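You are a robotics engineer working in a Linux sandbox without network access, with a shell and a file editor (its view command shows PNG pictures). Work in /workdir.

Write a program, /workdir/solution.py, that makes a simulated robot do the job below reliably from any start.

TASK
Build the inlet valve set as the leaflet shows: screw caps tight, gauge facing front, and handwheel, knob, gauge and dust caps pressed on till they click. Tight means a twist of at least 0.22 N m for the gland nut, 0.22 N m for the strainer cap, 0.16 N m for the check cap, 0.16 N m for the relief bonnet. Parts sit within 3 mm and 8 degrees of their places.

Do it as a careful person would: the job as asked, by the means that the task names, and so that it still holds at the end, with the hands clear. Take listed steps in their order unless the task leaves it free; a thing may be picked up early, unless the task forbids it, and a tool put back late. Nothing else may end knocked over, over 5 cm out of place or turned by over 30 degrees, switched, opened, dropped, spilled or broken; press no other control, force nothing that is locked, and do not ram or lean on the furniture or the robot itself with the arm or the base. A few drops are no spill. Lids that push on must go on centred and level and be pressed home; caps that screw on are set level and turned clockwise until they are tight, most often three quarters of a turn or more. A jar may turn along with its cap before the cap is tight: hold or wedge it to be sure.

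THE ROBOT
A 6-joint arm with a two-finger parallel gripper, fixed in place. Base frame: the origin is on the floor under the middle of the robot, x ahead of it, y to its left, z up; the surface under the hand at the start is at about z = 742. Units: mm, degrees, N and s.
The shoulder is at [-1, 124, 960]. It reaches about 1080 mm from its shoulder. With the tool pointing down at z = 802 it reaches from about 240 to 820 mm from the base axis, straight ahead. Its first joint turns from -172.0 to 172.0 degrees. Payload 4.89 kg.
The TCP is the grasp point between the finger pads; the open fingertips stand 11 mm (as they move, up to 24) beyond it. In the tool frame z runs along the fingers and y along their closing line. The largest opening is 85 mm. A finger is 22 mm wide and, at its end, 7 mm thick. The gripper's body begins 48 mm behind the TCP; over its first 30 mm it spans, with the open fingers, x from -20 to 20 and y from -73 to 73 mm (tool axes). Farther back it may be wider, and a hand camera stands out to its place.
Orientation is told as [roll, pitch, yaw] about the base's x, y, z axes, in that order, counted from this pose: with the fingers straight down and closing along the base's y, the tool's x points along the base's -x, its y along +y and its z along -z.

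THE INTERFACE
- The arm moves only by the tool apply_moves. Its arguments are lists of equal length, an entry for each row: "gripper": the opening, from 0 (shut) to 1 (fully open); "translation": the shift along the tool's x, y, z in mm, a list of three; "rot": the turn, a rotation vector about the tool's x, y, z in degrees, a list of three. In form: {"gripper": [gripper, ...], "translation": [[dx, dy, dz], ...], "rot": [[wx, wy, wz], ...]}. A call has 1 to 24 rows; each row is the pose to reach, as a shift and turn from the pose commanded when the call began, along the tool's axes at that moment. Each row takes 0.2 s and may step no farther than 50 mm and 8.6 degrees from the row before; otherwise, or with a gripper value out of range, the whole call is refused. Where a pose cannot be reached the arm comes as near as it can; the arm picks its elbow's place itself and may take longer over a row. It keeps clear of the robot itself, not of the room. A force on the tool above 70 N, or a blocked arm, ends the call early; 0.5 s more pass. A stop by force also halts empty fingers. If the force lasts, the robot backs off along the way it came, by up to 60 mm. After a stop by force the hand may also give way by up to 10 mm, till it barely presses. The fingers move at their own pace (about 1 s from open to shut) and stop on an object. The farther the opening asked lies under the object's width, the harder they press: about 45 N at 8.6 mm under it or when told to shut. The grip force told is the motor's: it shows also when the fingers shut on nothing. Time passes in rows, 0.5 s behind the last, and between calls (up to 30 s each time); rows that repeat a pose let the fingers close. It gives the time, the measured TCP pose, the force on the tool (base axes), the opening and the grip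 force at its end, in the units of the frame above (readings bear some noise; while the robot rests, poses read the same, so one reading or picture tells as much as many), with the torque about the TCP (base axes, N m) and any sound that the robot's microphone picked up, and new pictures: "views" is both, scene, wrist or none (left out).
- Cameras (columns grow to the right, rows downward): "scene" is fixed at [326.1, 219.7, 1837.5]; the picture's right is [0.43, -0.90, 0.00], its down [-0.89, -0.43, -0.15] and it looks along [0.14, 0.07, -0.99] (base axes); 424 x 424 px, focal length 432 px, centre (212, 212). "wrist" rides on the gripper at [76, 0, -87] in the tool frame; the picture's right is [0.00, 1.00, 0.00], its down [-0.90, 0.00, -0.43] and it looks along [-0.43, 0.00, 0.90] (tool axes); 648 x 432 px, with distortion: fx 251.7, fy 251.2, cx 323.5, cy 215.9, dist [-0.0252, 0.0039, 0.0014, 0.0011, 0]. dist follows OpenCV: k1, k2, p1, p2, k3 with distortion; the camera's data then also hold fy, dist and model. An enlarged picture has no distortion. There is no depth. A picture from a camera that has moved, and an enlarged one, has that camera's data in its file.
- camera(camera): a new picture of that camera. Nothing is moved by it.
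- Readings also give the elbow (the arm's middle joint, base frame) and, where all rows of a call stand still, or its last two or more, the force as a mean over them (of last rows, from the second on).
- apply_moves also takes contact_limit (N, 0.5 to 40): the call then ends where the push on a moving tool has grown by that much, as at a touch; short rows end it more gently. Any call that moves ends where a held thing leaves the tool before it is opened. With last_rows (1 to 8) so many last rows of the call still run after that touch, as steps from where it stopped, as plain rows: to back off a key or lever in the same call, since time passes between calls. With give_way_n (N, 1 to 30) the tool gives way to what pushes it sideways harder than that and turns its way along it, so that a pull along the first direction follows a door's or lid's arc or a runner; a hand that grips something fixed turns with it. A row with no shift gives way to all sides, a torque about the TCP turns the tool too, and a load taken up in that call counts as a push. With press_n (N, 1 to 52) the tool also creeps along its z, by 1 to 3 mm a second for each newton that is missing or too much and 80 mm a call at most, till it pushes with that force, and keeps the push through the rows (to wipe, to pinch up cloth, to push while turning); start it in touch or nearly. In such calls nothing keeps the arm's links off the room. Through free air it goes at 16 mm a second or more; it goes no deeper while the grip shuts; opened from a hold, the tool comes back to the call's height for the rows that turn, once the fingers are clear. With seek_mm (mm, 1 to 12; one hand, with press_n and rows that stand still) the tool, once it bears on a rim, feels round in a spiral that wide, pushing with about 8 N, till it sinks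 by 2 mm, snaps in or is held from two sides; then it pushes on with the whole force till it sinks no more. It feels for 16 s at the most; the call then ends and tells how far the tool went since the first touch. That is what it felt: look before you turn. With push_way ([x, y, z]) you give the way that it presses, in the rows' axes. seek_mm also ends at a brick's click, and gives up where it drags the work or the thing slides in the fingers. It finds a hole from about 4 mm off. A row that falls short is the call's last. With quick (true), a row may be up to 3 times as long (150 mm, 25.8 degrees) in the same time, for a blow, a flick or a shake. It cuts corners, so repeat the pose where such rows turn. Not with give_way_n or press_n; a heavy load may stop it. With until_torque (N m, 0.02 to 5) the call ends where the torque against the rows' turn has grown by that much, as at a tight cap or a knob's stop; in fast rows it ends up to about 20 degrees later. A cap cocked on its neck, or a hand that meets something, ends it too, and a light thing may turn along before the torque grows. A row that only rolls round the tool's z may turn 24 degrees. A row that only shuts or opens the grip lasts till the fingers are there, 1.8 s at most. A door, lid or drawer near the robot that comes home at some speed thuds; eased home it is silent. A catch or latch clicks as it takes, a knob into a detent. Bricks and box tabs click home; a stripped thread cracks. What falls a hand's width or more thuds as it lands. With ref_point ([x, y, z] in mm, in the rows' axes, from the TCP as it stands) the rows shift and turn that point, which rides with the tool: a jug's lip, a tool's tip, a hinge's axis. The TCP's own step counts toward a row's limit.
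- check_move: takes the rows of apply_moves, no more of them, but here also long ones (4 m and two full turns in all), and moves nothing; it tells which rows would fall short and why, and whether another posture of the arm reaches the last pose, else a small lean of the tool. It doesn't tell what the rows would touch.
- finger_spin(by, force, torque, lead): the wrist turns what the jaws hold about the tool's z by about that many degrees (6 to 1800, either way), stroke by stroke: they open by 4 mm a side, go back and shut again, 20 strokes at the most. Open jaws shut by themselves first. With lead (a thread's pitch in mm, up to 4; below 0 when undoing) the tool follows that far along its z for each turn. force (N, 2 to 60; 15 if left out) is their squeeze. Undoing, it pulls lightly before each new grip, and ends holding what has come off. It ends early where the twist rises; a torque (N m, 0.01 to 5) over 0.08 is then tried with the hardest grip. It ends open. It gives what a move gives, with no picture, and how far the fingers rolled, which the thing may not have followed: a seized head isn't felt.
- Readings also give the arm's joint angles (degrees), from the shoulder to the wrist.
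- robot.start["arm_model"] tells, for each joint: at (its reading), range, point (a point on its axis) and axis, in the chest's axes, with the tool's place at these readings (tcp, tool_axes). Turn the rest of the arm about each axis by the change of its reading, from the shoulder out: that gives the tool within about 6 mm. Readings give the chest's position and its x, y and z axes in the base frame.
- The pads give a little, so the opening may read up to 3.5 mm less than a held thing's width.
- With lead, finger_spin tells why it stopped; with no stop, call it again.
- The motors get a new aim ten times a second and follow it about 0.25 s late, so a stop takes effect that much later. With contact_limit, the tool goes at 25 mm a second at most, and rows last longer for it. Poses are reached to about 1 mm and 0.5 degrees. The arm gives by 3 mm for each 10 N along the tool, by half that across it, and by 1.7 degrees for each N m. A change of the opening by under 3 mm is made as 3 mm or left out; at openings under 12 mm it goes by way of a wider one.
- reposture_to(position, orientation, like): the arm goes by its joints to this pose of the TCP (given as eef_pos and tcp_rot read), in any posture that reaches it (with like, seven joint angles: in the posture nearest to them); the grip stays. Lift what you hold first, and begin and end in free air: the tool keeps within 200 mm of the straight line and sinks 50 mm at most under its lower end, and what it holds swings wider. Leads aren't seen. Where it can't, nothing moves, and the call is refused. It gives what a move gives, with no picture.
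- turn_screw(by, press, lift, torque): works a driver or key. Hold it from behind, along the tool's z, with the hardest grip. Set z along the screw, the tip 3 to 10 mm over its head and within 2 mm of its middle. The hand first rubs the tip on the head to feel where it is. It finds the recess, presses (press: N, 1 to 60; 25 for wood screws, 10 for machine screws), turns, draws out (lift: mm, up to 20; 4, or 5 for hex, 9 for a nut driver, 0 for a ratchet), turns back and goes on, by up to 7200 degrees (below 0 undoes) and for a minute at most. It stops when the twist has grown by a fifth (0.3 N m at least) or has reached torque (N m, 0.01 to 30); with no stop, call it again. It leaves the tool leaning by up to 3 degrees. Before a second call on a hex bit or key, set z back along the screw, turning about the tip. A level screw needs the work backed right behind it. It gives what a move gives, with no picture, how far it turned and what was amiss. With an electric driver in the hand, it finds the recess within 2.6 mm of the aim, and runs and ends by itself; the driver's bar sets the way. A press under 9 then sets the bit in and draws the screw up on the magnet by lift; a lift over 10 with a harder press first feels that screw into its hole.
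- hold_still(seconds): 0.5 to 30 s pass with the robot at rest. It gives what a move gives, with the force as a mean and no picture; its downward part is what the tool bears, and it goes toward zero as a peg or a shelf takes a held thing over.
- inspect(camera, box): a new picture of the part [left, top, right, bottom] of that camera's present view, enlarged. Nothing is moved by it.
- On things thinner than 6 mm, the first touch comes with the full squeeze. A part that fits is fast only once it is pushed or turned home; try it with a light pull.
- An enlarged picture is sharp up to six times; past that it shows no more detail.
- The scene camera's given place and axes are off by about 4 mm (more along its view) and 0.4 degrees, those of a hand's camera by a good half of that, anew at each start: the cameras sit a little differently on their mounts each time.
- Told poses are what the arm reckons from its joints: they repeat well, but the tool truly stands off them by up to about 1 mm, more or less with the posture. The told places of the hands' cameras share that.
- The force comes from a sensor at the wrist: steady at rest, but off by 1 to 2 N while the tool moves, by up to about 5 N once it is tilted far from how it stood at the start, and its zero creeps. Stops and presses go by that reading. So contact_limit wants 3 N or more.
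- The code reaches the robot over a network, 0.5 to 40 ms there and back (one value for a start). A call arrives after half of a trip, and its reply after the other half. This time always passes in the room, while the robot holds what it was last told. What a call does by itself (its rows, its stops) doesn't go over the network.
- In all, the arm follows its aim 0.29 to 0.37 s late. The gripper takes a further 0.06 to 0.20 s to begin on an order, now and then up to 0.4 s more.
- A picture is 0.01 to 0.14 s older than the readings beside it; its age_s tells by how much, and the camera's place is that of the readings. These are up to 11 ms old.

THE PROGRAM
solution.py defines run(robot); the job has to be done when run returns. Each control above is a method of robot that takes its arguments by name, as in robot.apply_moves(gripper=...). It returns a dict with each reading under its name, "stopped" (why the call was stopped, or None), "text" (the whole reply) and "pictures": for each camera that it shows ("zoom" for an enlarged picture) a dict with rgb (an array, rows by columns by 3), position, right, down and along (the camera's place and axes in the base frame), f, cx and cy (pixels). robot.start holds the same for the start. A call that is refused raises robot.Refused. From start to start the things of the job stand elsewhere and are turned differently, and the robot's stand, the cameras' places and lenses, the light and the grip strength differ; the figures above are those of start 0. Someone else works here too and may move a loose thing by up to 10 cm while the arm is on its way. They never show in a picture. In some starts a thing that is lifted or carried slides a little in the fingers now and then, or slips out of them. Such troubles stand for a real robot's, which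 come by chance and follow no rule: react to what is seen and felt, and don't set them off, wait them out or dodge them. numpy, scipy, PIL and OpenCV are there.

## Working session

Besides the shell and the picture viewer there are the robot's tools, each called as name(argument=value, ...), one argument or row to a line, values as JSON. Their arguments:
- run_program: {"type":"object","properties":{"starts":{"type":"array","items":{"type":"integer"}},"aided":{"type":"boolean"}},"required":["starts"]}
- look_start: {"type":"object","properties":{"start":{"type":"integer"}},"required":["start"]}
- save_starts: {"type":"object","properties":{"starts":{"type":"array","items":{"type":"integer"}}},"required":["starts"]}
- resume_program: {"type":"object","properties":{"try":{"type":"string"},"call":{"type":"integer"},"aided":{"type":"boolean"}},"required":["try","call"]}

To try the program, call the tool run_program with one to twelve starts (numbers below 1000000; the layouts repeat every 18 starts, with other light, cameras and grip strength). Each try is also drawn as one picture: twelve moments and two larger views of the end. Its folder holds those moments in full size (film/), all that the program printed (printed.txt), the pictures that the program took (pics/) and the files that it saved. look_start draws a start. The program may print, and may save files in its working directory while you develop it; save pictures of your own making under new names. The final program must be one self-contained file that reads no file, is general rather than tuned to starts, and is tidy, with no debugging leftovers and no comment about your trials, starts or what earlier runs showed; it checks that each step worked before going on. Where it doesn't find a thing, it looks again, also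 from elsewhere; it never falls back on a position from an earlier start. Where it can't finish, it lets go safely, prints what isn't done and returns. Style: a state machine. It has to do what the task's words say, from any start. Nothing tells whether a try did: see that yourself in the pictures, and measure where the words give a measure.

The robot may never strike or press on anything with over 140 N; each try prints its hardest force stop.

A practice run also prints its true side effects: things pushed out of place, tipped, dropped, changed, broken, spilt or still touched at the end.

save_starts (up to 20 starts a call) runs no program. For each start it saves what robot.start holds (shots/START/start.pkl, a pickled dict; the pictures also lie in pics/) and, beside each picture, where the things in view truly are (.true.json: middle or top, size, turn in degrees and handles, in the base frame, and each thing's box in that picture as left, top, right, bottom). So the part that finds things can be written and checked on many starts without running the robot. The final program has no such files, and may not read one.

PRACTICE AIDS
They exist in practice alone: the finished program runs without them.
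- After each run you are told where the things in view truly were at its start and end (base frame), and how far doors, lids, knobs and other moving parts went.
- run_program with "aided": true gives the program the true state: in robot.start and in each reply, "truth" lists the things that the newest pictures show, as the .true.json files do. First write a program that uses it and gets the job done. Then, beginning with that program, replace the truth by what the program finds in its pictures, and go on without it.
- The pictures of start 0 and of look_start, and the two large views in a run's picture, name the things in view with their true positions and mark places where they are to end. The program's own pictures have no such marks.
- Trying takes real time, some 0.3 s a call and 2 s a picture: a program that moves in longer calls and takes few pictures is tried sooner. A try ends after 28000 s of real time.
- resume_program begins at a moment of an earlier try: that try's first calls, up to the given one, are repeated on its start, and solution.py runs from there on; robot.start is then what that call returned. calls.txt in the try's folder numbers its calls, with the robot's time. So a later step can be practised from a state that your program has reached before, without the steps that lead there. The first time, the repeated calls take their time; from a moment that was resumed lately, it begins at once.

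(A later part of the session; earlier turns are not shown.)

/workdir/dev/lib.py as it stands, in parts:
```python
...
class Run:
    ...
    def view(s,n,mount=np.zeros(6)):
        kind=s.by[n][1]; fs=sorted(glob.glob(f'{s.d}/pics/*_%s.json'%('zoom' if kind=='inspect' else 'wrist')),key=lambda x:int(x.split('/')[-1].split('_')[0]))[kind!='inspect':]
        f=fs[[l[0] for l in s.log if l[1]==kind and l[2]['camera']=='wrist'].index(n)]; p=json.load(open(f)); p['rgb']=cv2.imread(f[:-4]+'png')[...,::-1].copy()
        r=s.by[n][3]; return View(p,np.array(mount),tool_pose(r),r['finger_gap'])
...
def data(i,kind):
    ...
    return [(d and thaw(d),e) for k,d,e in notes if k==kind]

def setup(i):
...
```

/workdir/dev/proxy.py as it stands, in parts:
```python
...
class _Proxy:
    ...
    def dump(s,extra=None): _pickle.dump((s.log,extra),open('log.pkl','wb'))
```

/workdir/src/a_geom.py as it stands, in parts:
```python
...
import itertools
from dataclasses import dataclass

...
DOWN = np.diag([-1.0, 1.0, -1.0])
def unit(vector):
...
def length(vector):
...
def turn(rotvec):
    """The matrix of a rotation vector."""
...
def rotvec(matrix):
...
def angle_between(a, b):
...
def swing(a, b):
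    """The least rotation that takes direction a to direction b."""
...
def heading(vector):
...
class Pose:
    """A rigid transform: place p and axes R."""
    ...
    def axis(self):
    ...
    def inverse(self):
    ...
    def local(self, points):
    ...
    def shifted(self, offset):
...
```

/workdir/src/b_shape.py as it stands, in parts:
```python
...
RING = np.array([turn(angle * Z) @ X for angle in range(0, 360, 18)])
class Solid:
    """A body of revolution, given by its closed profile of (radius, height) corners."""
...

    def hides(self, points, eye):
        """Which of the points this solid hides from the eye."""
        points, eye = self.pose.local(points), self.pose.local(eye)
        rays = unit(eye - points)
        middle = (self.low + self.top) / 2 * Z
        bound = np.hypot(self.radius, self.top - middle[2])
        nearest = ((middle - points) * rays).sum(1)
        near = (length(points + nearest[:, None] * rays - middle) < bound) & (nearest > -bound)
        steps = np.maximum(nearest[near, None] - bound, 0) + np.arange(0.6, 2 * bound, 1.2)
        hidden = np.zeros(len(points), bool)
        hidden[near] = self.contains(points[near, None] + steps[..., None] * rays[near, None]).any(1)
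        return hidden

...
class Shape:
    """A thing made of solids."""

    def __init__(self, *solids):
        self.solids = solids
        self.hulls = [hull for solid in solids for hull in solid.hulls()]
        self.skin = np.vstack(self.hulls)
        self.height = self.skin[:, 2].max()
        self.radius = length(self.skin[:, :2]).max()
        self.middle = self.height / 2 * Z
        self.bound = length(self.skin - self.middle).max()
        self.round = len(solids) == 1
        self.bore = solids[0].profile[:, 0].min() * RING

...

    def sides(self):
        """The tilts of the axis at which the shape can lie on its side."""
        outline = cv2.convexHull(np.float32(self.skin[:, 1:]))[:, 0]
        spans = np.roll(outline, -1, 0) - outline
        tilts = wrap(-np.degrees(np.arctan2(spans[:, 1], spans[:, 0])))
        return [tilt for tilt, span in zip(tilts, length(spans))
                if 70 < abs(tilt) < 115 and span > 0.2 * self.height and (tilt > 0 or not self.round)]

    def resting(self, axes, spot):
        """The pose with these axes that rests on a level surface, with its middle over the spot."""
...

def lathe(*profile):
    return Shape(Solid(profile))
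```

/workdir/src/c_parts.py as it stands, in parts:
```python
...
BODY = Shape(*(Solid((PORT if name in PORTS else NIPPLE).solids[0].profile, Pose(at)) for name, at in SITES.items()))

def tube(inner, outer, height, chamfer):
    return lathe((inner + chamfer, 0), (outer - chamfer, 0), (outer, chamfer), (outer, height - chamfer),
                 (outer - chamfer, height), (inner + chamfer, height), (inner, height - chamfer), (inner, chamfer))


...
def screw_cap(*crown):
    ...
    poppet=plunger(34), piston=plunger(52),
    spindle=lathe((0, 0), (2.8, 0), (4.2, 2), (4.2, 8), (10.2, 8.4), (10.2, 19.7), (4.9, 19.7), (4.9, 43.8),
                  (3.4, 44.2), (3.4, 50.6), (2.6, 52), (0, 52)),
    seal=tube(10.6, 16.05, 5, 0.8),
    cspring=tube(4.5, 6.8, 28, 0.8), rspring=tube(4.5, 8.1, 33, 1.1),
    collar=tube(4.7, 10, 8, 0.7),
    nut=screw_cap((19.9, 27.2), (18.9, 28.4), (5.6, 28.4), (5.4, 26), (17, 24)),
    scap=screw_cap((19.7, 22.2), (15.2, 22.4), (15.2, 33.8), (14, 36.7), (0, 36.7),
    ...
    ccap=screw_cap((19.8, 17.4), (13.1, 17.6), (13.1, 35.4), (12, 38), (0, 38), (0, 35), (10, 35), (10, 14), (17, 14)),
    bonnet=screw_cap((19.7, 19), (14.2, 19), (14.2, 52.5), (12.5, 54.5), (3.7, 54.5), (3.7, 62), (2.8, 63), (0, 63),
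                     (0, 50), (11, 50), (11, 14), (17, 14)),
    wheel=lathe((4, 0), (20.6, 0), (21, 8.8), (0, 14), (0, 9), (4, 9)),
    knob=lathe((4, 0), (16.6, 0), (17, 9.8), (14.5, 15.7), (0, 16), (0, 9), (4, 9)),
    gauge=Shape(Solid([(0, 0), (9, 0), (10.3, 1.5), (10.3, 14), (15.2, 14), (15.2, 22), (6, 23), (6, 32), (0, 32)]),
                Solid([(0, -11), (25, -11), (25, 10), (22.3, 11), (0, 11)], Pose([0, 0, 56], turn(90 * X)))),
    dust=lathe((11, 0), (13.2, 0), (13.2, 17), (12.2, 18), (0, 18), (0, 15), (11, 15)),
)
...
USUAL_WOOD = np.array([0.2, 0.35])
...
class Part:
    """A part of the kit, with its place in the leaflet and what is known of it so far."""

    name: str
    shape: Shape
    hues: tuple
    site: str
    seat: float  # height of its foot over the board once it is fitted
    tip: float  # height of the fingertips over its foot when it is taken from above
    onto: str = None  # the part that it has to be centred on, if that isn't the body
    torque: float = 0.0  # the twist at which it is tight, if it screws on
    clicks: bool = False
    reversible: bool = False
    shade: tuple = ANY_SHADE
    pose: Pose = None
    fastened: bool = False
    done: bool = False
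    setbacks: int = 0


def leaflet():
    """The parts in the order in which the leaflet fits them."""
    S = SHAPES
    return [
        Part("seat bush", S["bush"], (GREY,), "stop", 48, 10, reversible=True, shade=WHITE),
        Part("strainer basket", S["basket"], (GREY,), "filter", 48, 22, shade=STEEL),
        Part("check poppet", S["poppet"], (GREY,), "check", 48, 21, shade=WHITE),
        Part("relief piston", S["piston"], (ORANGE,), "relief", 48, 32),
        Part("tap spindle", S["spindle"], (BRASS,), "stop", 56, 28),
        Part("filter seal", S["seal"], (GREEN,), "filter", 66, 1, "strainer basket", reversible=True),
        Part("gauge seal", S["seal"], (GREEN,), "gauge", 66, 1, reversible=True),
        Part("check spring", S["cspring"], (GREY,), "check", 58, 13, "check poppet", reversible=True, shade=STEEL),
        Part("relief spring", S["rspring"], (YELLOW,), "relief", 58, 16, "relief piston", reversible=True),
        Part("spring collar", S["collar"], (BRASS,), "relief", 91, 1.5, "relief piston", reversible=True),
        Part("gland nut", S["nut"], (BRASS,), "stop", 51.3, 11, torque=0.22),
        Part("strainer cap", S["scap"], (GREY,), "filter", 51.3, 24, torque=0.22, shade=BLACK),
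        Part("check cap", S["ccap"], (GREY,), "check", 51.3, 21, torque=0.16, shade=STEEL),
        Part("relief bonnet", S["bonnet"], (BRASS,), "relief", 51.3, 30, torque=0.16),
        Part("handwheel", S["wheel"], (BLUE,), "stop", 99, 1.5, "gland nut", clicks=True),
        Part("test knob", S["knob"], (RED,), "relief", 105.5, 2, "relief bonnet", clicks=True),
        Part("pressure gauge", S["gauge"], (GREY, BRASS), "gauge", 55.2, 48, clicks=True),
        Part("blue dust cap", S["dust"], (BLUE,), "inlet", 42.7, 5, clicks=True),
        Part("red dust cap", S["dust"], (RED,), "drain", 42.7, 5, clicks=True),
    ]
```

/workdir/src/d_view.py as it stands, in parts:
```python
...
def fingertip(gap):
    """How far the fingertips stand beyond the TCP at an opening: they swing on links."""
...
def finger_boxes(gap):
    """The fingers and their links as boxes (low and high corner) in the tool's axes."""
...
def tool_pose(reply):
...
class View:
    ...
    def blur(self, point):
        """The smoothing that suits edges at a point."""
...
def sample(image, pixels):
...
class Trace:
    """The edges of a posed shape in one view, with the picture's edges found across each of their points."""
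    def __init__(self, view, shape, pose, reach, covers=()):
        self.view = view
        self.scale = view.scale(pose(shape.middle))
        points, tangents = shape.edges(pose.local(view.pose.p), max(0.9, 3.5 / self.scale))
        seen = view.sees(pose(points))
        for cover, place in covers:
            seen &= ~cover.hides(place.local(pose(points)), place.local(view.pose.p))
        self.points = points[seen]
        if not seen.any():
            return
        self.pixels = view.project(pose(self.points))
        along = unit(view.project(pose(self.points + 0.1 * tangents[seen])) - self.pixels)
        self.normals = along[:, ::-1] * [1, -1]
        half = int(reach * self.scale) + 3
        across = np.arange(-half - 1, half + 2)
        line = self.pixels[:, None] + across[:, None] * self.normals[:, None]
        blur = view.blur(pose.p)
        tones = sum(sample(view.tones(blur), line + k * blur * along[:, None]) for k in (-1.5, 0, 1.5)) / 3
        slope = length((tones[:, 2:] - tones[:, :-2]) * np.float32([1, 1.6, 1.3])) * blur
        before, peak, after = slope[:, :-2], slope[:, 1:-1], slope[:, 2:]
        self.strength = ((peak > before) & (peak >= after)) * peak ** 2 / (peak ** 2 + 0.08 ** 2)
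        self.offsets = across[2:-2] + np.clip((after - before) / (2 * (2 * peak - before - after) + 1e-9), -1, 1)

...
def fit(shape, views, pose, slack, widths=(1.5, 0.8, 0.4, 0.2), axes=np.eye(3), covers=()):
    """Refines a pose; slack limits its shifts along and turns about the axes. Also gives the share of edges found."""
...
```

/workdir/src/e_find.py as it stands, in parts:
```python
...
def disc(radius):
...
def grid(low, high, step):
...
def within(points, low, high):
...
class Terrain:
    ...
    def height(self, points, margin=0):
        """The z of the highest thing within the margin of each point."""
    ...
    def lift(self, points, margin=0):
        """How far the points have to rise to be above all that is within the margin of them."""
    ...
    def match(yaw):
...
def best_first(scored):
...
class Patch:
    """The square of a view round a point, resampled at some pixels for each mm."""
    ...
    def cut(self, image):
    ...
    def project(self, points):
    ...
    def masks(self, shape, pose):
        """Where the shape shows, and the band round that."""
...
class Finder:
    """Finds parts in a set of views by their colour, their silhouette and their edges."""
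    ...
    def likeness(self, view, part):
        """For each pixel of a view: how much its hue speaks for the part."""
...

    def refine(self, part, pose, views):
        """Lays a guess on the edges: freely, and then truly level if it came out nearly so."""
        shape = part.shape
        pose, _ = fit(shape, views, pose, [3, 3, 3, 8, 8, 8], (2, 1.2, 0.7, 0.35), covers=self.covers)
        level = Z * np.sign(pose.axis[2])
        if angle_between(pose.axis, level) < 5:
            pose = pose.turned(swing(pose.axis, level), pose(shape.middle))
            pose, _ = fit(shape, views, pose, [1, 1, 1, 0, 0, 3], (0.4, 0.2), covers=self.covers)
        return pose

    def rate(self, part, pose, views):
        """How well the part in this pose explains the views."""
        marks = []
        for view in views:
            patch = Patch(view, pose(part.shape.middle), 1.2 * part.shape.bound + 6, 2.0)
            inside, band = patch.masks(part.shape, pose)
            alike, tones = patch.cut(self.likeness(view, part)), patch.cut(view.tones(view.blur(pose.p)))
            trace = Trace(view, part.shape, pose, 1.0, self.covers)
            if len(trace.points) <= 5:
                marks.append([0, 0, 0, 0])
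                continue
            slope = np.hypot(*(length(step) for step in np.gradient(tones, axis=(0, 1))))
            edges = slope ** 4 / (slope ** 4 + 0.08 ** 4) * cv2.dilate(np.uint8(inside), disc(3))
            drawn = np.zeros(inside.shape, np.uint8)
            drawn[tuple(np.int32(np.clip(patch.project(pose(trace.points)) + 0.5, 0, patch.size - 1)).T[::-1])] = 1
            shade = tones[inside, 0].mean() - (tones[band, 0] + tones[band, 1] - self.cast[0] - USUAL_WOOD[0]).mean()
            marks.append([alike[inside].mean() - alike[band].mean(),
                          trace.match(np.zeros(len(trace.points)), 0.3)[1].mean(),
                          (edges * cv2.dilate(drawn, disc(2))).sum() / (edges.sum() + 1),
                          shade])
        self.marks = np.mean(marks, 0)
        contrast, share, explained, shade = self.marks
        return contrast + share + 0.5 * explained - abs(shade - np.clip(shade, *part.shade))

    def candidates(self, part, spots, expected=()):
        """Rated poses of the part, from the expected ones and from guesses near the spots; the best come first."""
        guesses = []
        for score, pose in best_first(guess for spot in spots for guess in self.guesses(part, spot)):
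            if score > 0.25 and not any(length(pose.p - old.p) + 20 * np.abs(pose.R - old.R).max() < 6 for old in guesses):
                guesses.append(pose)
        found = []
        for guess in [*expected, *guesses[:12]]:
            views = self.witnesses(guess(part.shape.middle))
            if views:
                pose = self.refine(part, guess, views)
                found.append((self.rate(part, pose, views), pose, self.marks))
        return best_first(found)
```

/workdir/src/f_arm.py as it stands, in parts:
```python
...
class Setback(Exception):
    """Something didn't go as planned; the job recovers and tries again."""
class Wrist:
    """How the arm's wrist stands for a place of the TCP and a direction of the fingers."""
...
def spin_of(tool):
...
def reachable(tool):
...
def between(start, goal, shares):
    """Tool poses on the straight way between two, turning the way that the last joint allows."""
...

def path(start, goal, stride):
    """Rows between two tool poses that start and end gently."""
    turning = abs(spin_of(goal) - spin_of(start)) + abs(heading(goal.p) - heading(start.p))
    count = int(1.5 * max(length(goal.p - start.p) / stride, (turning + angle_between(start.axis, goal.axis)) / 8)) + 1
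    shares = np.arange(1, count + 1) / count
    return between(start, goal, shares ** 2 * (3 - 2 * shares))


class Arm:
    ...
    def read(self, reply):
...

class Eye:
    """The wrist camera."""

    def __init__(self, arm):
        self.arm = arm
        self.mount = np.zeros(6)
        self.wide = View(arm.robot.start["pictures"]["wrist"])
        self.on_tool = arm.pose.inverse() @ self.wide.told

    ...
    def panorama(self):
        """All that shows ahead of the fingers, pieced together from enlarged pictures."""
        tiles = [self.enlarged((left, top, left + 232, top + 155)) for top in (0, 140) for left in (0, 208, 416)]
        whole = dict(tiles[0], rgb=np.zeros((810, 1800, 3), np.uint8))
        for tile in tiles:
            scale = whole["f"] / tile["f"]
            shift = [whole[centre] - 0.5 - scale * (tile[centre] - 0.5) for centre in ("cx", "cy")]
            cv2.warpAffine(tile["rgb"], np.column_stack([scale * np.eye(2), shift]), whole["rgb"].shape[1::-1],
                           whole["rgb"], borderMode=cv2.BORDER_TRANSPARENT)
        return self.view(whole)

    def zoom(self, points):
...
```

View /tmp/m.png

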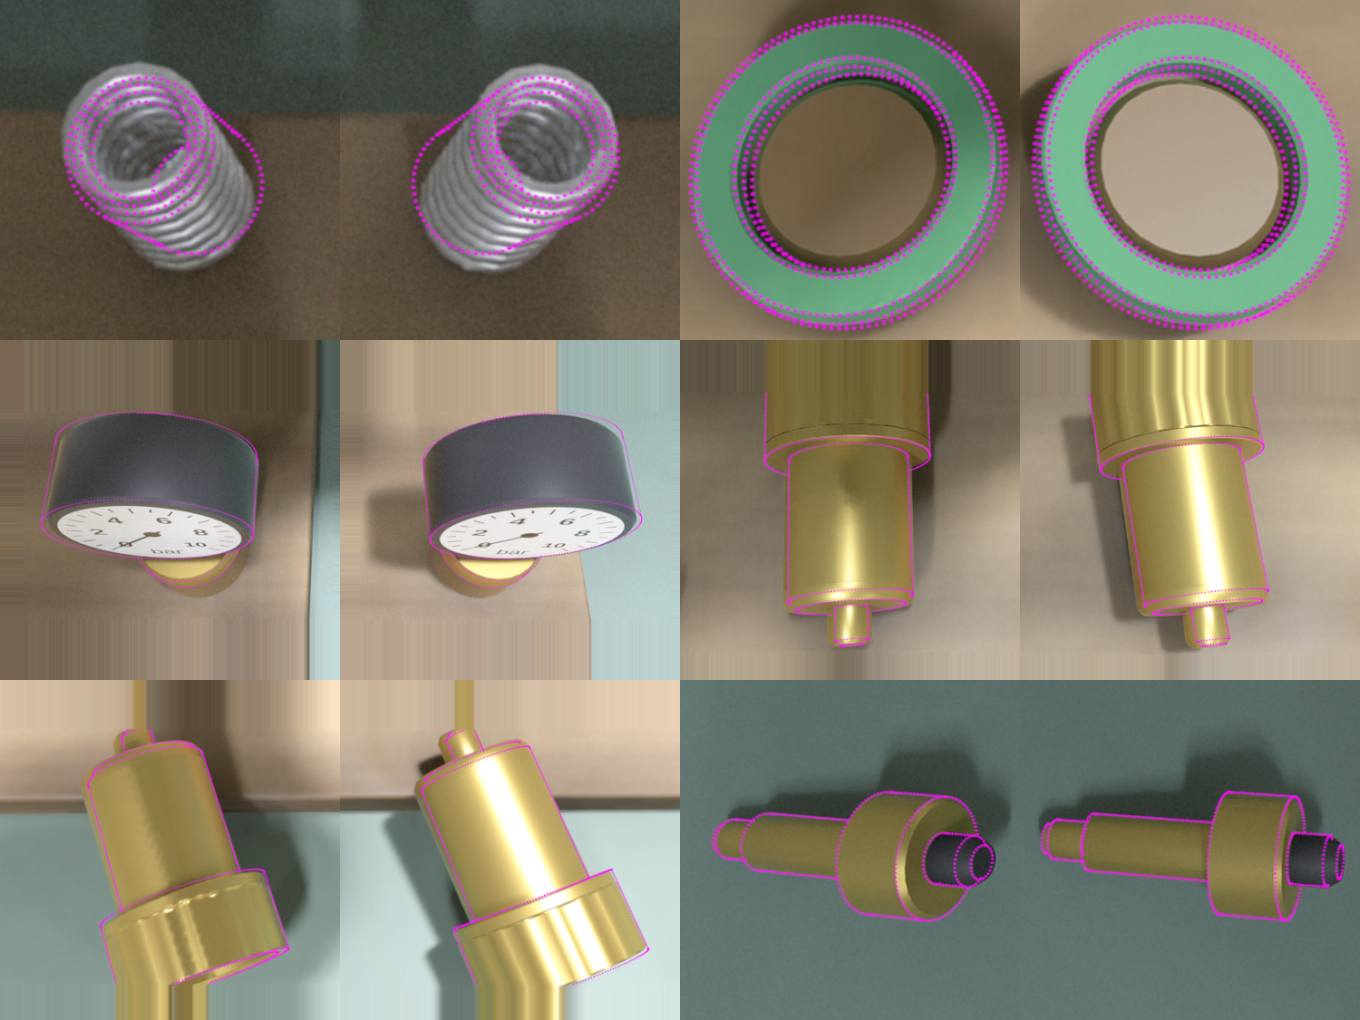

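```bash
cd /workdir && python3 - <<'E'
s=open('src/b_shape.py').read()
s=s.replace('''    """A thing made of solids."""

    def __init__(self, *solids):
        self.solids = solids
''','''    """A thing made of solids. If it is patterned, changes of brightness say little about its edges."""

    def __init__(self, *solids, patterned=False):
        self.solids, self.patterned = solids, patterned
''').replace('''def lathe(*profile):
    return Shape(Solid(profile))''','''def lathe(*profile, **looks):
    return Shape(Solid(profile), **looks)''')
open('src/b_shape.py','w').write(s)
s=open('src/c_parts.py').read()
s=s.replace("def tube(inner, outer, height, chamfer):","def tube(inner, outer, height, chamfer, **looks):").replace("(inner, height - chamfer), (inner, chamfer))","(inner, height - chamfer), (inner, chamfer),\n                 **looks)")
s=s.replace("28, 0.8)","28, 0.8, patterned=True)").replace("33, 1.1)","33, 1.1, patterned=True)")
open('src/c_parts.py','w').write(s)
s=open('src/d_view.py').read()
s=s.replace('''        slope = length((tones[:, 2:] - tones[:, :-2]) * np.float32([1, 1.6, 1.3])) * blur
''','''        emphasis = np.float32([0.1, 1.5, 1.1] if shape.patterned else [1, 1.6, 1.3])
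        slope = length((tones[:, 2:] - tones[:, :-2]) * emphasis) * blur
''')
open('src/d_view.py','w').write(s)
s=open('src/e_find.py').read()
a=s.index("    def refine("); b=s.index("    def rate(")
s=s[:a]+'''    def refine(self, part, guess, views):
        """Lays a guess on the edges, at rest as guessed or else leaning on something, and rates it."""
        level, _ = fit(part.shape, views, guess, [3, 3, 3, 0, 0, 8], (2, 1, 0.5, 0.25), covers=self.covers)
        leaning, _ = fit(part.shape, views, guess, [3, 3, 3, 8, 8, 8], (2, 1.3, 0.8, 0.5, 0.25), covers=self.covers)
        doubt = 0.02 if abs(guess.axis[2]) < 0.9 else 0.1 + 0.2 * (angle_between(leaning.axis, level.axis) < 8)
        return best_first([(self.rate(part, level, views), level), (self.rate(part, leaning, views) - doubt, leaning)])[0]

    def rate(self, part, pose, views):
        return np.mean([self.mark(part, pose, view) for view in views])

    def mark(self, part, pose, view):
        """How well the part in this pose explains a view: about 2 if it is there, and about 1 or less if not."""
        shape = part.shape
        trace = Trace(view, shape, pose, 1.0, self.covers)
        if len(trace.points) <= 5:
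            return 0.0
        share = trace.match(np.zeros(len(trace.points)), 0.3)[1].mean()

        patch = Patch(view, pose(shape.middle), 1.2 * shape.bound + 6, 2.0)
        inside, band = patch.masks(shape, pose)
        alike, tones = patch.cut(self.likeness(view, part)), patch.cut(view.tones(view.blur(pose.p)))
        contrast = alike[inside].mean() - alike[band].mean()

        slope = np.hypot(*map(length, np.gradient(tones, axis=(0, 1))))
        edges = slope ** 4 / (slope ** 4 + 0.08 ** 4) * cv2.dilate(np.uint8(inside), disc(3))
        drawn = np.zeros(inside.shape, np.uint8)
        drawn[tuple(np.int32(np.clip(patch.project(pose(trace.points)) + 0.5, 0, patch.size - 1)).T[::-1])] = 1
        explained = (edges * cv2.dilate(drawn, disc(2))).sum() / (edges.sum() + 1)

        shades = tones[..., 0] - (tones[band, :2].sum(1).mean() - self.cast[0] - USUAL_WOOD[0])
        amiss = abs(shades[inside].mean() - np.clip(shades[inside].mean(), *part.shade))
        if not shape.round:
            dial = pose @ shape.solids[-1].pose
            facing = np.sign(dial.local(view.pose.p)[2])
            whiteness = np.median(sample(shades, patch.project(dial(12 * RING + 11 * facing * Z))[None]))
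            amiss -= facing * np.clip(whiteness - 0.1, -0.2, 0.2)
        return share + contrast + 0.5 * explained - amiss

'''+s[s.index("    def candidates"):]
s=s.replace('''                pose = self.refine(part, guess, views)
                found.append((self.rate(part, pose, views), pose, self.marks))
''','''                found.append(self.refine(part, guess, views))
''')
open('src/e_find.py','w').write(s)
E
cat > /tmp/c.py <<'E'
from dev.lib import *
from multiprocessing import Pool
cv2.setNumThreads(1)
M={'relief bonnet':(lambda a:screw_cap((a[0],a[1]),(a[2],a[1]+.2),(a[2],a[3]),(a[4],a[5]),(a[6],a[5]),(a[6],a[7]),(a[8],a[9]),(0,a[9]),(0,50),(11,50),(11,14),(17,14)),[19.8,19,15,52.5,13,54.5,4.4,62,3.2,63.5]),
'pressure gauge':(lambda a:Shape(Solid([(0,0),(9,0),(10.3,1.5),(10.3,a[0]),(a[1],a[0]),(a[1],a[2]),(a[3],a[4]),(6,a[4]),(6,32),(0,32)]),Solid([(0,a[5]),(a[6],a[5]),(a[7],a[8]),(a[7],a[9]),(a[10],a[11]),(0,a[11])],Pose([0,0,56],turn(90*X)))),[15.5,15.2,21,14.2,22.8,-11,23.5,25,-9.5,9.5,22.3,11]),
'check spring':(lambda a:tube(*a,patterned=True),[4.5,6.8,28,.8]),'relief spring':(lambda a:tube(*a,patterned=True),[4.5,8.1,33,1.1]),
'filter seal':(lambda a:tube(*a),[10.6,16.05,5,.8]),'spring collar':(lambda a:tube(*a),[4.7,10,8,.7]),
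'tap spindle':(lambda a:lathe((0,0),(a[0],0),(a[1],2),(a[1],a[2]),(a[3],a[2]),(a[4],a[5]),(a[4],a[6]),(a[7],a[6]),(a[7],a[8]),(a[9],a[8]+.4),(a[9],a[10]),(a[11],52),(0,52)),[2.8,4.2,8,9.2,10.2,9.2,19.7,4.9,43.8,3.4,50.6,2.6])}
def one(nm):
    mk,a=M[nm]; a=np.array(a,float); D=[]; p=[p for p in leaflet() if p.name==nm][0]; p.shape=mk(a)
    for i in (18,20,26,31,32,22):
        vs=[(v,e[0]) for v,e in data(i,'close') if e[0]['name']==TRUE.get(nm,nm)][:2]
        if not vs: continue
        B,V,ter,cast=setup(i); F=Finder([v for v,t in vs],ter,cast); s=np.array(vs[0][1]['centre']); s[2]=ter.height(s); D.append([F.views,F.candidates(p,[s])[0][1],F.covers])
    def ev(a):
        sh=mk(a); r=[fit(sh,v,q,[1,1,1,0,0,1] if abs(q.axis[2])>.999 else [1]*6,(.4,.15),covers=c) for v,q,c in D]; return np.mean([x[1] for x in r]),r
    best,r=ev(a); b0=best
    for st in(.5,.25,.15):
        for j in range(len(a)):
            for sg in(1,-1):
                for rep in range(2):
                    b=a.copy(); b[j]+=sg*st; e,rr=ev(b)
                    if e<=best+.002: break
                    best,a,r=e,b,rr
        for d,x in zip(D,r): d[1]=x[0]
    print(nm,round(b0,2),round(best,2),a,flush=True)
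Pool(2).map(one,list(M),1)
E
time ./py /tmp/c.py
```

```text
pressure gauge 0.45 0.53 [ 16.25  15.2   21.    14.2   23.05 -11.35  23.25  25.    -9.5    9.75  22.2   11.  ]
relief bonnet 0.38 0.47 [19.55 18.5  15.   53.25 14.   54.5   4.9  61.85  3.2  63.5 ]
check spring 0.3 0.4 [ 2.7   6.65 27.35  0.05]
relief spring 0.4 0.44 [ 3.85  8.1  32.8   1.35]
filter seal 0.34 0.71 [11.   15.8   4.2   0.05]
spring collar 0.46 0.48 [ 4.85 10.    8.15  0.7 ]
tap spindle 0.56 0.58 [ 2.8   4.2   8.    9.2  10.2   9.2  20.05  4.9  43.8   3.4  50.6   2.6 ]
real	0m52.678s
user	1m28.561s
sys	0m2.234s
```

```bash
cd /workdir && python3 - <<'E'
s=open('src/c_parts.py').read()
a=s.index("    spindle=lathe("); b=s.index("    nut=screw_cap")
s=s[:a]+'''    spindle=lathe((0, 0), (2.8, 0), (4.2, 2), (4.2, 8), (9.2, 8), (10.2, 9.2), (10.2, 20), (4.9, 20), (4.9, 43.8),
                  (3.4, 44.2), (3.4, 50.6), (2.6, 52), (0, 52)),
    seal=lathe((11, 0), (15.8, 0), (15.8, 4.7), (11, 4.7)),
    cspring=lathe((4.5, 0), (6.7, 0), (6.7, 27.5), (4.5, 27.5), patterned=True),
    rspring=tube(4.3, 8.1, 32.8, 1.3, patterned=True),
    collar=tube(4.85, 10, 8.1, 0.7),
'''+s[b:]
s=s.replace("(19.7, 19), (14.2, 19), (14.2, 52.5), (12.5, 54.5), (3.7, 54.5), (3.7, 62), (2.8, 63), (0, 63),\n                     (0, 50)","(19.7, 18.5), (15, 18.7), (15, 53.2), (14, 54.5), (4.7, 54.5), (4.7, 61.9), (3.2, 63.5),\n                     (0, 63.5), (0, 50)")
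a=s.index("    gauge=Shape("); b=s.index("    dust=lathe")
s=s[:a]+'''    gauge=Shape(Solid([(0, 0), (9, 0), (10.3, 1.5), (10.3, 16), (15.2, 16), (15.2, 21), (14.2, 23), (6, 23),
                       (6, 32), (0, 32)]),
                Solid([(0, -11.2), (23.2, -11.2), (25, -9.5), (25, 9.7), (22.2, 11), (0, 11)],
                      Pose([0, 0, 56], turn(90 * X)))),
'''+s[b:]
s=s.replace("    pose: Pose = None\n","    stands: bool = True  # whether it can safely be stood on the bench\n    pose: Pose = None\n").replace('"stop", 56, 28)','"stop", 56, 28, stands=False)')
open('src/c_parts.py','w').write(s)

s=open('src/b_shape.py').read()
s=s.replace('''    def hides(self, points, eye):
        """Which of the points this''','''    def encloses(self, points):
        """Which of the points lie within the solid's outer skin."""
        points = self.pose.local(points)
        radii, heights = self.profile[:self.profile[:, 1].argmax() + 1].T
        return length(points[:, :2]) < np.interp(points[:, 2], heights, radii, left=0, right=0)

    def hides(self, points, eye):
        """Which of the points this''')
s=s.replace('''    def sides(self):''','''    def waists(self):
        """The stretches that jaws can take: lowest and highest point, width, and the direction of closing."""
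        if not self.round:
            dial = self.solids[-1]
            centre = dial.pose.p[2]
            return [(centre - 15, centre + 15, 2 * dial.top, Y), (centre - 4, centre + 4, 2 * dial.radius, X)]
        profile = self.solids[0].profile
        return [(z, next_z, r + next_r, Y) for (r, z), (next_r, next_z) in zip(profile, profile[1:])
                if next_z - z > min(7, self.height / 2) and abs(next_r - r) < 0.6]

    def sides(self):''')
open('src/b_shape.py','w').write(s)

s=open('src/f_arm.py').read()
a=s.index("def path("); b=s.index("class Eye:")
s=s[:a]+'''def paced(poses, stride):
    """Rows along a chain of tool poses that start and end gently, and rise or sink at half the pace."""
    efforts = [max(length((goal.p - start.p) * [1, 1, 2]) / stride, 1e-6,
                   (abs(spin_of(goal) - spin_of(start)) + abs(heading(goal.p) - heading(start.p))
                    + angle_between(start.axis, goal.axis)) / 7.5) for start, goal in zip(poses, poses[1:])]
    marks = np.concatenate([[0], np.cumsum(efforts)])
    speeds = np.convolve(np.ones(int(marks[-1]) + 1), np.ones(3))
    places = np.interp(np.cumsum(speeds)[:-1] / speeds.sum() * marks[-1], marks, np.arange(len(poses)))
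    return [between(poses[int(place)], poses[int(place) + 1], [place % 1])[0] for place in places] + [poses[-1]] * 2


class Arm:
    """Moves the tool to poses in the base frame and keeps the newest readings."""

    WIDEST = 85.0

    def __init__(self, robot):
        self.robot = robot
        self.clicked = False
        self.read(robot.start)
        self.aim = self.pose
        self.opening = min(self.gap, self.WIDEST)

    def read(self, reply):
        self.pose = tool_pose(reply)
        self.gap = reply["finger_gap"]
        self.force = np.array(reply["ft_force"])
        self.clicked |= any(sound in str(reply.get("heard")) for sound in ("snap", "click"))
        return reply

    def rest(self, seconds):
        self.read(self.robot.hold_still(seconds=seconds))

    def follow(self, poses, **options):
        """Runs rows of poses; tells why they were stopped, if they were."""
        for first in range(0, len(poses), 24):
            batch = poses[first:first + 24]
            steps = [self.aim.inverse() @ pose for pose in batch]
            stopped = self.read(self.robot.apply_moves(
                gripper=[float(self.opening / self.WIDEST)] * len(steps), translation=[step.p.tolist() for step in steps],
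                rot=[rotvec(step.R).tolist() for step in steps], **options))["stopped"]
            self.aim = self.pose if stopped or "press_n" in options else batch[-1]
            if stopped and "left the tool" in stopped:
                raise Setback("the part slipped out of the fingers")
            if stopped:
                return stopped
            if length(self.pose.p - self.aim.p) > 8 + 0.7 * length(self.force):
                self.aim = self.pose
                raise Setback("a pose is out of reach")
        return None

    def move(self, *goals, stride=40):
        """Goes through the goals in free air and comes to rest."""
        stopped = self.follow(paced([self.aim, *goals], stride))
        if stopped:
            raise Setback(f"a move was {stopped}")
        # Rows are relative, so the aim as reckoned here has to be kept from drifting off the true one.
        self.aim = between(self.aim, self.pose, [0.5])[0]

    def settle(self, goal):
        """Goes to a goal near by, and takes out what the joints' friction leaves it short sideways."""
        self.move(goal, stride=25)
        for _ in range(2):
            error = (goal.p - self.pose.p) * [1, 1, 0]
            if length(error) > 0.35:
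                self.follow([self.aim.shifted(error)] * 2)

    def feel(self, rise, limit=4.0, stride=2.5):
        """Goes straight up or down until the force has changed by the limit; tells whether it has."""
        start = self.aim
        heights = np.linspace(0, rise, int(abs(rise) / stride) + 2)[1:]
        for leg in np.array_split(heights, len(heights) // 22 + 1):
            stopped = self.follow([start.shifted(height * Z) for height in [*leg, leg[-1], leg[-1]]], contact_limit=limit)
            if stopped:
                if "row's line" in stopped:
                    self.aim = start.shifted((self.pose.p - start.p) * Z)
                return True
        return False

    def grip(self, opening):
        self.opening = float(np.clip(opening, 0, self.WIDEST))
        self.follow([self.aim] * 3)

    def seek(self, force):
        """Feels round for the way in while pushing down."""
        self.follow([self.aim] * 6, press_n=force, seek_mm=4, push_way=(-Z @ self.aim.R).tolist())

    def screw(self, angle, torque):
        """Turns what is between the jaws stroke by stroke; tells whether the twist has reached the torque."""
        reply = self.read(self.robot.finger_spin(by=angle, force=25, torque=torque, lead=float(np.sign(angle)) * 1.7))
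        self.aim, self.opening = self.pose, min(self.gap, self.WIDEST)
        return "rose to the torque" in str(reply["stopped"])


'''+s[b:]
s=s.replace('''        whole = dict(tiles[0], rgb=np.zeros((810, 1800, 3), np.uint8))
        for tile in tiles:
            scale = whole["f"] / tile["f"]
            shift = [whole[centre] - 0.5 - scale * (tile[centre] - 0.5) for centre in ("cx", "cy")]
            cv2.warpAffine(tile["rgb"], np.column_stack([scale * np.eye(2), shift]), whole["rgb"].shape[1::-1],
                           whole["rgb"], borderMode=cv2.BORDER_TRANSPARENT)
        return self.view(whole)
''','''        whole = dict(tiles[0], cx=tiles[0]["cx"] - 12, cy=tiles[0]["cy"] - 22)
        total = np.zeros((780, 1750, 4), np.float32)
        for tile in tiles:
            weight = np.outer(*(np.bartlett(count) ** 3 for count in tile["rgb"].shape[:2]))[..., None]
            scale = whole["f"] / tile["f"]
            shift = [whole[centre] - 0.5 - scale * (tile[centre] - 0.5) for centre in ("cx", "cy")]
            total += cv2.warpAffine(np.float32(np.dstack([tile["rgb"] * weight, weight])),
                                    np.column_stack([scale * np.eye(2), shift]), total.shape[1::-1])
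        return self.view(dict(whole, rgb=total[..., :3] / np.maximum(total[..., 3:], 1e-20)))
''')
s+="\n\n"
open('src/f_arm.py','w').write(s)
E
cat > src/g_plan.py <<'E'
# ---------------------------------------------------------------------------- planning grasps

GREATEST_LEAN = 61
BALL = unit(np.array([point for point in itertools.product(range(-3, 4), repeat=3) if max(map(abs, point)) == 3]))


def box_skin(low, high, spacing):
    sides = [np.linspace(a, b, int(np.ceil((b - a) / spacing)) + 1) for a, b in zip(low, high)]
    points = np.array(list(itertools.product(*sides)))
    return points[((points == low) | (points == high)).any(1)]


@functools.cache
def hand_skin(gap):
    """Points all over the gripper and its camera, in the tool's axes."""
    return np.vstack([*(box_skin(*box, 3.5 if k < 4 else 8) for k, box in enumerate(finger_boxes(gap))),
                      box_skin((-20, -40, -78), (20, 40, -48), 8),
                      *(43 * RING + z * Z for z in range(-190, -70, 19)),
                      [76, 0, -87] + 33 * BALL])


def arm_skin(tool, *gaps):
    """Points all over the hand, at each of these openings, and over the wrist."""
    housings = Wrist(tool.p, tool.axis).housings[:, None] + 72 * BALL[::3]
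    return np.vstack([*(tool(hand_skin(round(gap))) for gap in gaps), *housings])


def lean(tool):
    return angle_between(tool.axis, -Z)


@dataclass
class Hold:
    """A way to hold a part."""

    tool: Pose  # in the part's frame
    width: float
    merit: float = 0.0
    from_above: bool = False

    def lets_stand(self):
        return lean(self.tool) < GREATEST_LEAN and self.tool(hand_skin(round(self.width)))[:, 2].min() > 0.5


def hold_from_above(part):
    width = max(width for _, high, width, closing in part.shape.waists() if high > part.tip and closing[1])
    return Hold(Pose((part.tip + fingertip(width)) * Z, DOWN), width, from_above=True)


@functools.cache
def slanting_holds(shape):
    """Holds from all directions that get enough of the part between the pads."""
    holds = []
    for low, high, width, closing in shape.waists():
        line = np.arange(low + 0.5, high)[:, None] * Z
        tip, fingers = fingertip(width), hand_skin(round(width + 2))
        heights = np.linspace(low + 2, high - 2, int((high - low) / 4) + 1)
        for slant, height, (aside, depth) in itertools.product(range(-180, 180, 5), heights,
                                                               ((0, 12), (0, 4), (-6, 3), (6, 3), (-8, 5), (8, 5))):
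            axes = turn(slant * closing) @ swing(Y, closing) @ DOWN
            tool = Pose(height * Z - axes @ [aside, 0, tip - depth], axes)
            between_pads = line[within(tool.local(line), (-10.5, -1, tip - 36), (10.5, 1, tip - 0.5))]
            if len(between_pads) >= min(7, len(line)) and not any(s.encloses(tool(fingers)).any() for s in shape.solids):
                lever = abs(between_pads[:, 2].mean() - 0.45 * shape.height)
                holds.append(Hold(tool, width, 1.5 * min(len(between_pads), 16) - 0.3 * lever))
    return holds


class Planner:
    """Chooses tool poses that the arm reaches and that keep it clear of a terrain."""

    WORTH_OF_CLEARANCE = {0: 0, 2: 25, 4: 36, 7: 42, 12: 45}

    def __init__(self, terrain):
        self.terrain = terrain
        self.board = terrain.board

    def ranked(self, options):
        """Yields, the best first, the results of feasible options (merit, tool pose, openings, result)."""
        waiting = []
        for merit, tool, gaps, result in best_first(options):
            while waiting and waiting[0][0] >= merit + self.WORTH_OF_CLEARANCE[12]:
                yield waiting.pop(0)[1]
            clearance = self.terrain.clearance(arm_skin(tool, *gaps)) if reachable(tool) else -1
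            if clearance >= 0:
                waiting = best_first([*waiting, (merit + self.WORTH_OF_CLEARANCE[clearance], result)])
        yield from (result for _, result in waiting)

    def comfort(self, tool):
        """Favours the camera on the robot's side and an arm that is neither folded nor stretched."""
        strain = max(abs(Wrist(tool.p, tool.axis).stretch - 560) - 150, 0)
        return -4 * tool.R[:, 0] @ self.board.R[:, 1] - 0.1 * strain - 0.2 * max(abs(spin_of(tool)) - 130, 0)

    def frames(self, part):
        """The part's pose, turned about its axis in all ways that look the same."""
        if not part.shape.round:
            return [part.pose]
        axis = part.pose.axis
        level = self.board.R[:, 1] if abs(axis[2]) > 0.9999 else unit(np.cross(axis, Z))
        across = unit(np.cross(level, axis))
        axes = np.column_stack([across, np.cross(axis, across), axis])
        frames = [Pose(part.pose.p, axes @ turn(angle * Z)) for angle in range(0, 180, 15)]
        return [frame for frame in frames if abs(frame.R[2, 1]) < 0.4]

    def grasps(self, part, holds, second_lean):
        """Yields hold, tool pose and opening for taking the part; second_lean tells how a hold leans later on."""
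        options, frames = [], self.frames(part)
        for hold in holds:
            for frame in frames:
                first_lean = np.degrees(np.arccos(np.clip(-frame.R[2] @ hold.tool.axis, -1, 1)))
                for half_turn in (0, 180) if first_lean < GREATEST_LEAN else ():
                    turned = replace(hold, tool=hold.tool @ Pose(R=turn(half_turn * Z)))
                    tool = frame @ turned.tool
                    merit = hold.merit - max(first_lean, second_lean(hold)) - 30 * abs(tool.R[2, 1]) + self.comfort(tool)
                    options += [(merit + 2 * spare, tool, (hold.width, hold.width + spare), (turned, tool, hold.width + spare))
                                for spare in (14, 7)]
        return self.ranked(options)

    def placing(self, hold, poses, ahead=None):
        """The best of some (merit, pose) for letting go of a held part; ahead is a hold that has to be possible there."""
        options = []
        for merit, pose in poses:
            tool = pose @ hold.tool
            if lean(tool) < GREATEST_LEAN:
                later = self.comfort(pose @ ahead) if ahead else 0
                options.append((merit + self.comfort(tool) + later, tool, (hold.width, hold.width + 12), pose))
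        return next(self.ranked(options), None)

    def free_spots(self, shape, near):
        """Level spots on the board with room round them, and how much each is worth."""
        spots = self.board(grid((-300, -30, 0), (300, 60, 0), 15).reshape(-1, 3))
        room = sum(self.terrain.height(spots, int(shape.radius) + extra) < spots[:, 2] + 0.5 for extra in (8, 18, 30))
        worth = 15 * room - 0.04 * length(spots - near)
        chosen = []
        for merit, spot in best_first(zip(worth[room > 0], spots[room > 0])):
            if all(length(spot - other) > 40 for _, other in chosen):
                chosen.append((merit, spot))
        return chosen[:12]

    def standing_place(self, part, hold):
        return self.placing(hold, [(merit, Pose(spot, self.board.R @ turn(yaw * Z)))
                                   for merit, spot in self.free_spots(part.shape, part.pose.p) for yaw in range(0, 360, 15)])

    def lying_place(self, part, hold):
        """A pose on its side from which a leaning hand can take the part by its top."""
        shape, poses = part.shape, []
        tilt = max(shape.sides()) * np.sign(np.cross(Z, -hold.tool.axis) @ hold.tool.R[:, 1] + 1e-9)
        for (merit, spot), yaw in itertools.product(self.free_spots(shape, part.pose.p), range(0, 360, 20)):
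            pose = shape.resting(turn(yaw * Z) @ turn(tilt * hold.tool.R[:, 1]), spot)
            axes = turn((heading(pose.axis) + 180) * Z) @ turn(-52 * Y) @ turn(180 * Z) @ DOWN
            later = Pose(spot + 26 * Z + 25 * pose.axis * [1, 1, 0], axes)
            if (self.terrain.lift(pose(shape.skin), 7) < 0.5 and reachable(later)
                    and self.terrain.clearance(arm_skin(later, hold.width + 14)) >= 4):
                poses.append((merit + self.comfort(later), pose))
        return self.placing(hold, poses)

    def seated(self, part, hold, seat):
        """The part's pose in its seat, turned as suits the hand best."""
        yaws = range(0, 360, 15) if part.shape.round else [0]
        raised = self.placing(hold, [(0, seat.shifted(12 * Z) @ Pose(R=turn(yaw * Z))) for yaw in yaws])
        return raised and raised.shifted(-12 * Z)

    def plans(self, part, seat):
        """Yields ways to bring a part on, the most direct first: hold, tool pose, opening and the pose to take it to."""
        def slanting(upright):
            return [hold for hold in slanting_holds(part.shape) if (lean(hold.tool) < GREATEST_LEAN) == upright]

        def complete(grasps, destination):
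            for hold, tool, opening in itertools.islice(grasps, 12):
                pose = destination(hold)
                if pose:
                    yield hold, tool, opening, pose

        def into_seat(hold):
            return self.seated(part, hold, seat)

        if part.pose.axis[2] > 0.7:
            yield from complete(self.grasps(part, [hold_from_above(part)], lambda hold: 0), into_seat)
        righting = (grasp for grasp in self.grasps(part, slanting(True), lambda hold: lean(hold.tool)) if grasp[0].lets_stand())
        yield from complete(righting, functools.partial(self.standing_place, part) if part.stands else into_seat)
        yield from complete(self.grasps(part, slanting(False), lambda hold: abs(lean(hold.tool) - max(part.shape.sides()))),
                            functools.partial(self.lying_place, part))


E
python3 - <<'E'
s=open('/workdir/src/g_plan.py').read()
s=s.replace(', ahead=None):','):').replace("; ahead is a hold that has to be possible there","").replace("                later = self.comfort(pose @ ahead) if ahead else 0\n","").replace(" + later, tool",", tool")
open('/workdir/src/g_plan.py','w').write(s)
s=open('/workdir/src/a_geom.py').read().replace("import dataclass","import dataclass, replace"); open('/workdir/src/a_geom.py','w').write(s)
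E
cat > /tmp/c.py <<'E'
from dev.lib import *
from multiprocessing import Pool
cv2.setNumThreads(1)
def one(i):
    C=data(i,'cal'); B,V,ter,cast=setup(i); views=[v for v,e in C]; rough=Pose(*C[0][1]); t=time.time(); o=''
    for d in ([0,0,0],[5,5,0],[-5,-5,0],[0,0,8],[5,-5,-8]):
        b,s=fit(BODY,views,rough.shifted(np.array(d)),[10,10,10,0,0,1.5],(9,6,4,3,2,1.2)); o+=f' {B.local(b.p)-[0,155,0]} {s:.2f}'
    print(i,o,round(time.time()-t))
    F=Finder(V,ter,cast); P=leaflet(); cl=data(i,'close')
    for p in P:
        c=F.candidates(p,F.spots(p)[:14]); p.pose=c[0][1]
        if p.name=='gauge seal': p.pose=[x[1] for x in c if length(x[1].p-c[0][1].p)>50][0]
        vs=[v for v,e in cl if length(e[0]['centre']-p.pose(p.shape.middle))<10]
        if vs: s=p.pose(p.shape.middle); s[2]=ter.height(s); p.pose=Finder(vs,ter,cast).candidates(p,[s])[0][1]
    return [(p.pose.p,p.pose.R) for p in P],(B.p,B.R)
pickle.dump(dict(zip(STARTS,Pool(2).map(one,STARTS))),open('dev/poses.pkl','wb'))
E
time ./py /tmp/c.py
```

```text
18  [ 0.29  2.86 -9.35] 0.70 [ 0.37  5.31 -8.8 ] 0.68 [ 0.43  1.35 -8.57] 0.72 [ 0.34  3.23 -8.42] 0.70 [  0.72   3.64 -11.74] 0.70 6
20  [ 0.94 -1.95 -4.44] 0.72 [ 0.94 -1.92 -4.53] 0.72 [ 0.94 -2.   -4.27] 0.73 [ 0.98 -2.09 -3.97] 0.73 [ 0.91 -1.85 -4.79] 0.72 7
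31  [-0.01  3.45 -4.84] 0.85 [-0.01  3.5  -4.98] 0.85 [-0.01  3.44 -4.83] 0.85 [-0.01  3.45 -4.83] 0.85 [ 16.37  12.5  -43.3 ] 0.40 6
32  [ 0.76 -0.21  0.43] 0.81 [ 0.76 -0.21  0.43] 0.81 [ 0.76 -0.21  0.43] 0.81 [ 0.76 -0.21  0.44] 0.81 [ 0.76 -0.21  0.42] 0.81 6
22  [ 3.4  -0.53 -2.78] 0.84 [ 3.4  -0.53 -2.77] 0.84 [ 3.4  -0.53 -2.78] 0.84 [ 3.4  -0.54 -2.75] 0.84 [ 3.4  -0.53 -2.81] 0.84 6
26  [ 1.11  0.79 -5.29] 0.85 [ 0.97  3.84 -7.8 ] 0.72 [ 1.15  0.63 -4.75] 0.86 [ 1.07  1.58 -6.52] 0.77 [ 1.1   0.97 -5.91] 0.83 7
29  [-1.48  0.87 -6.13] 0.80 [-1.48  0.92 -6.24] 0.80 [-1.48  0.84 -6.03] 0.80 [-1.48  0.87 -6.11] 0.80 [-1.48  0.86 -6.11] 0.80 6
30  [ 1.07  2.19 -6.28] 0.77 [ 2.61  5.33 -8.8 ] 0.70 [ 0.41  0.63 -2.56] 0.87 [ 2.18  3.45 -7.19] 0.74 [21.08 -1.52  7.62] 0.53 5
33  [-1.4   4.37 -1.82] 0.85 [-1.39  4.4  -1.88] 0.85 [-1.4   4.37 -1.81] 0.85 [-1.4   4.36 -1.79] 0.85 [-1.36  4.44 -2.1 ] 0.85 6
34  [-0.55  1.29 -1.73] 0.87 [-0.55  1.29 -1.71] 0.87 [-0.54  1.29 -1.7 ] 0.87 [-0.55  1.28 -1.69] 0.87 [-0.55  1.3  -1.74] 0.87 6
real	5m6.955s
user	8m35.374s
sys	0m2.200s
```

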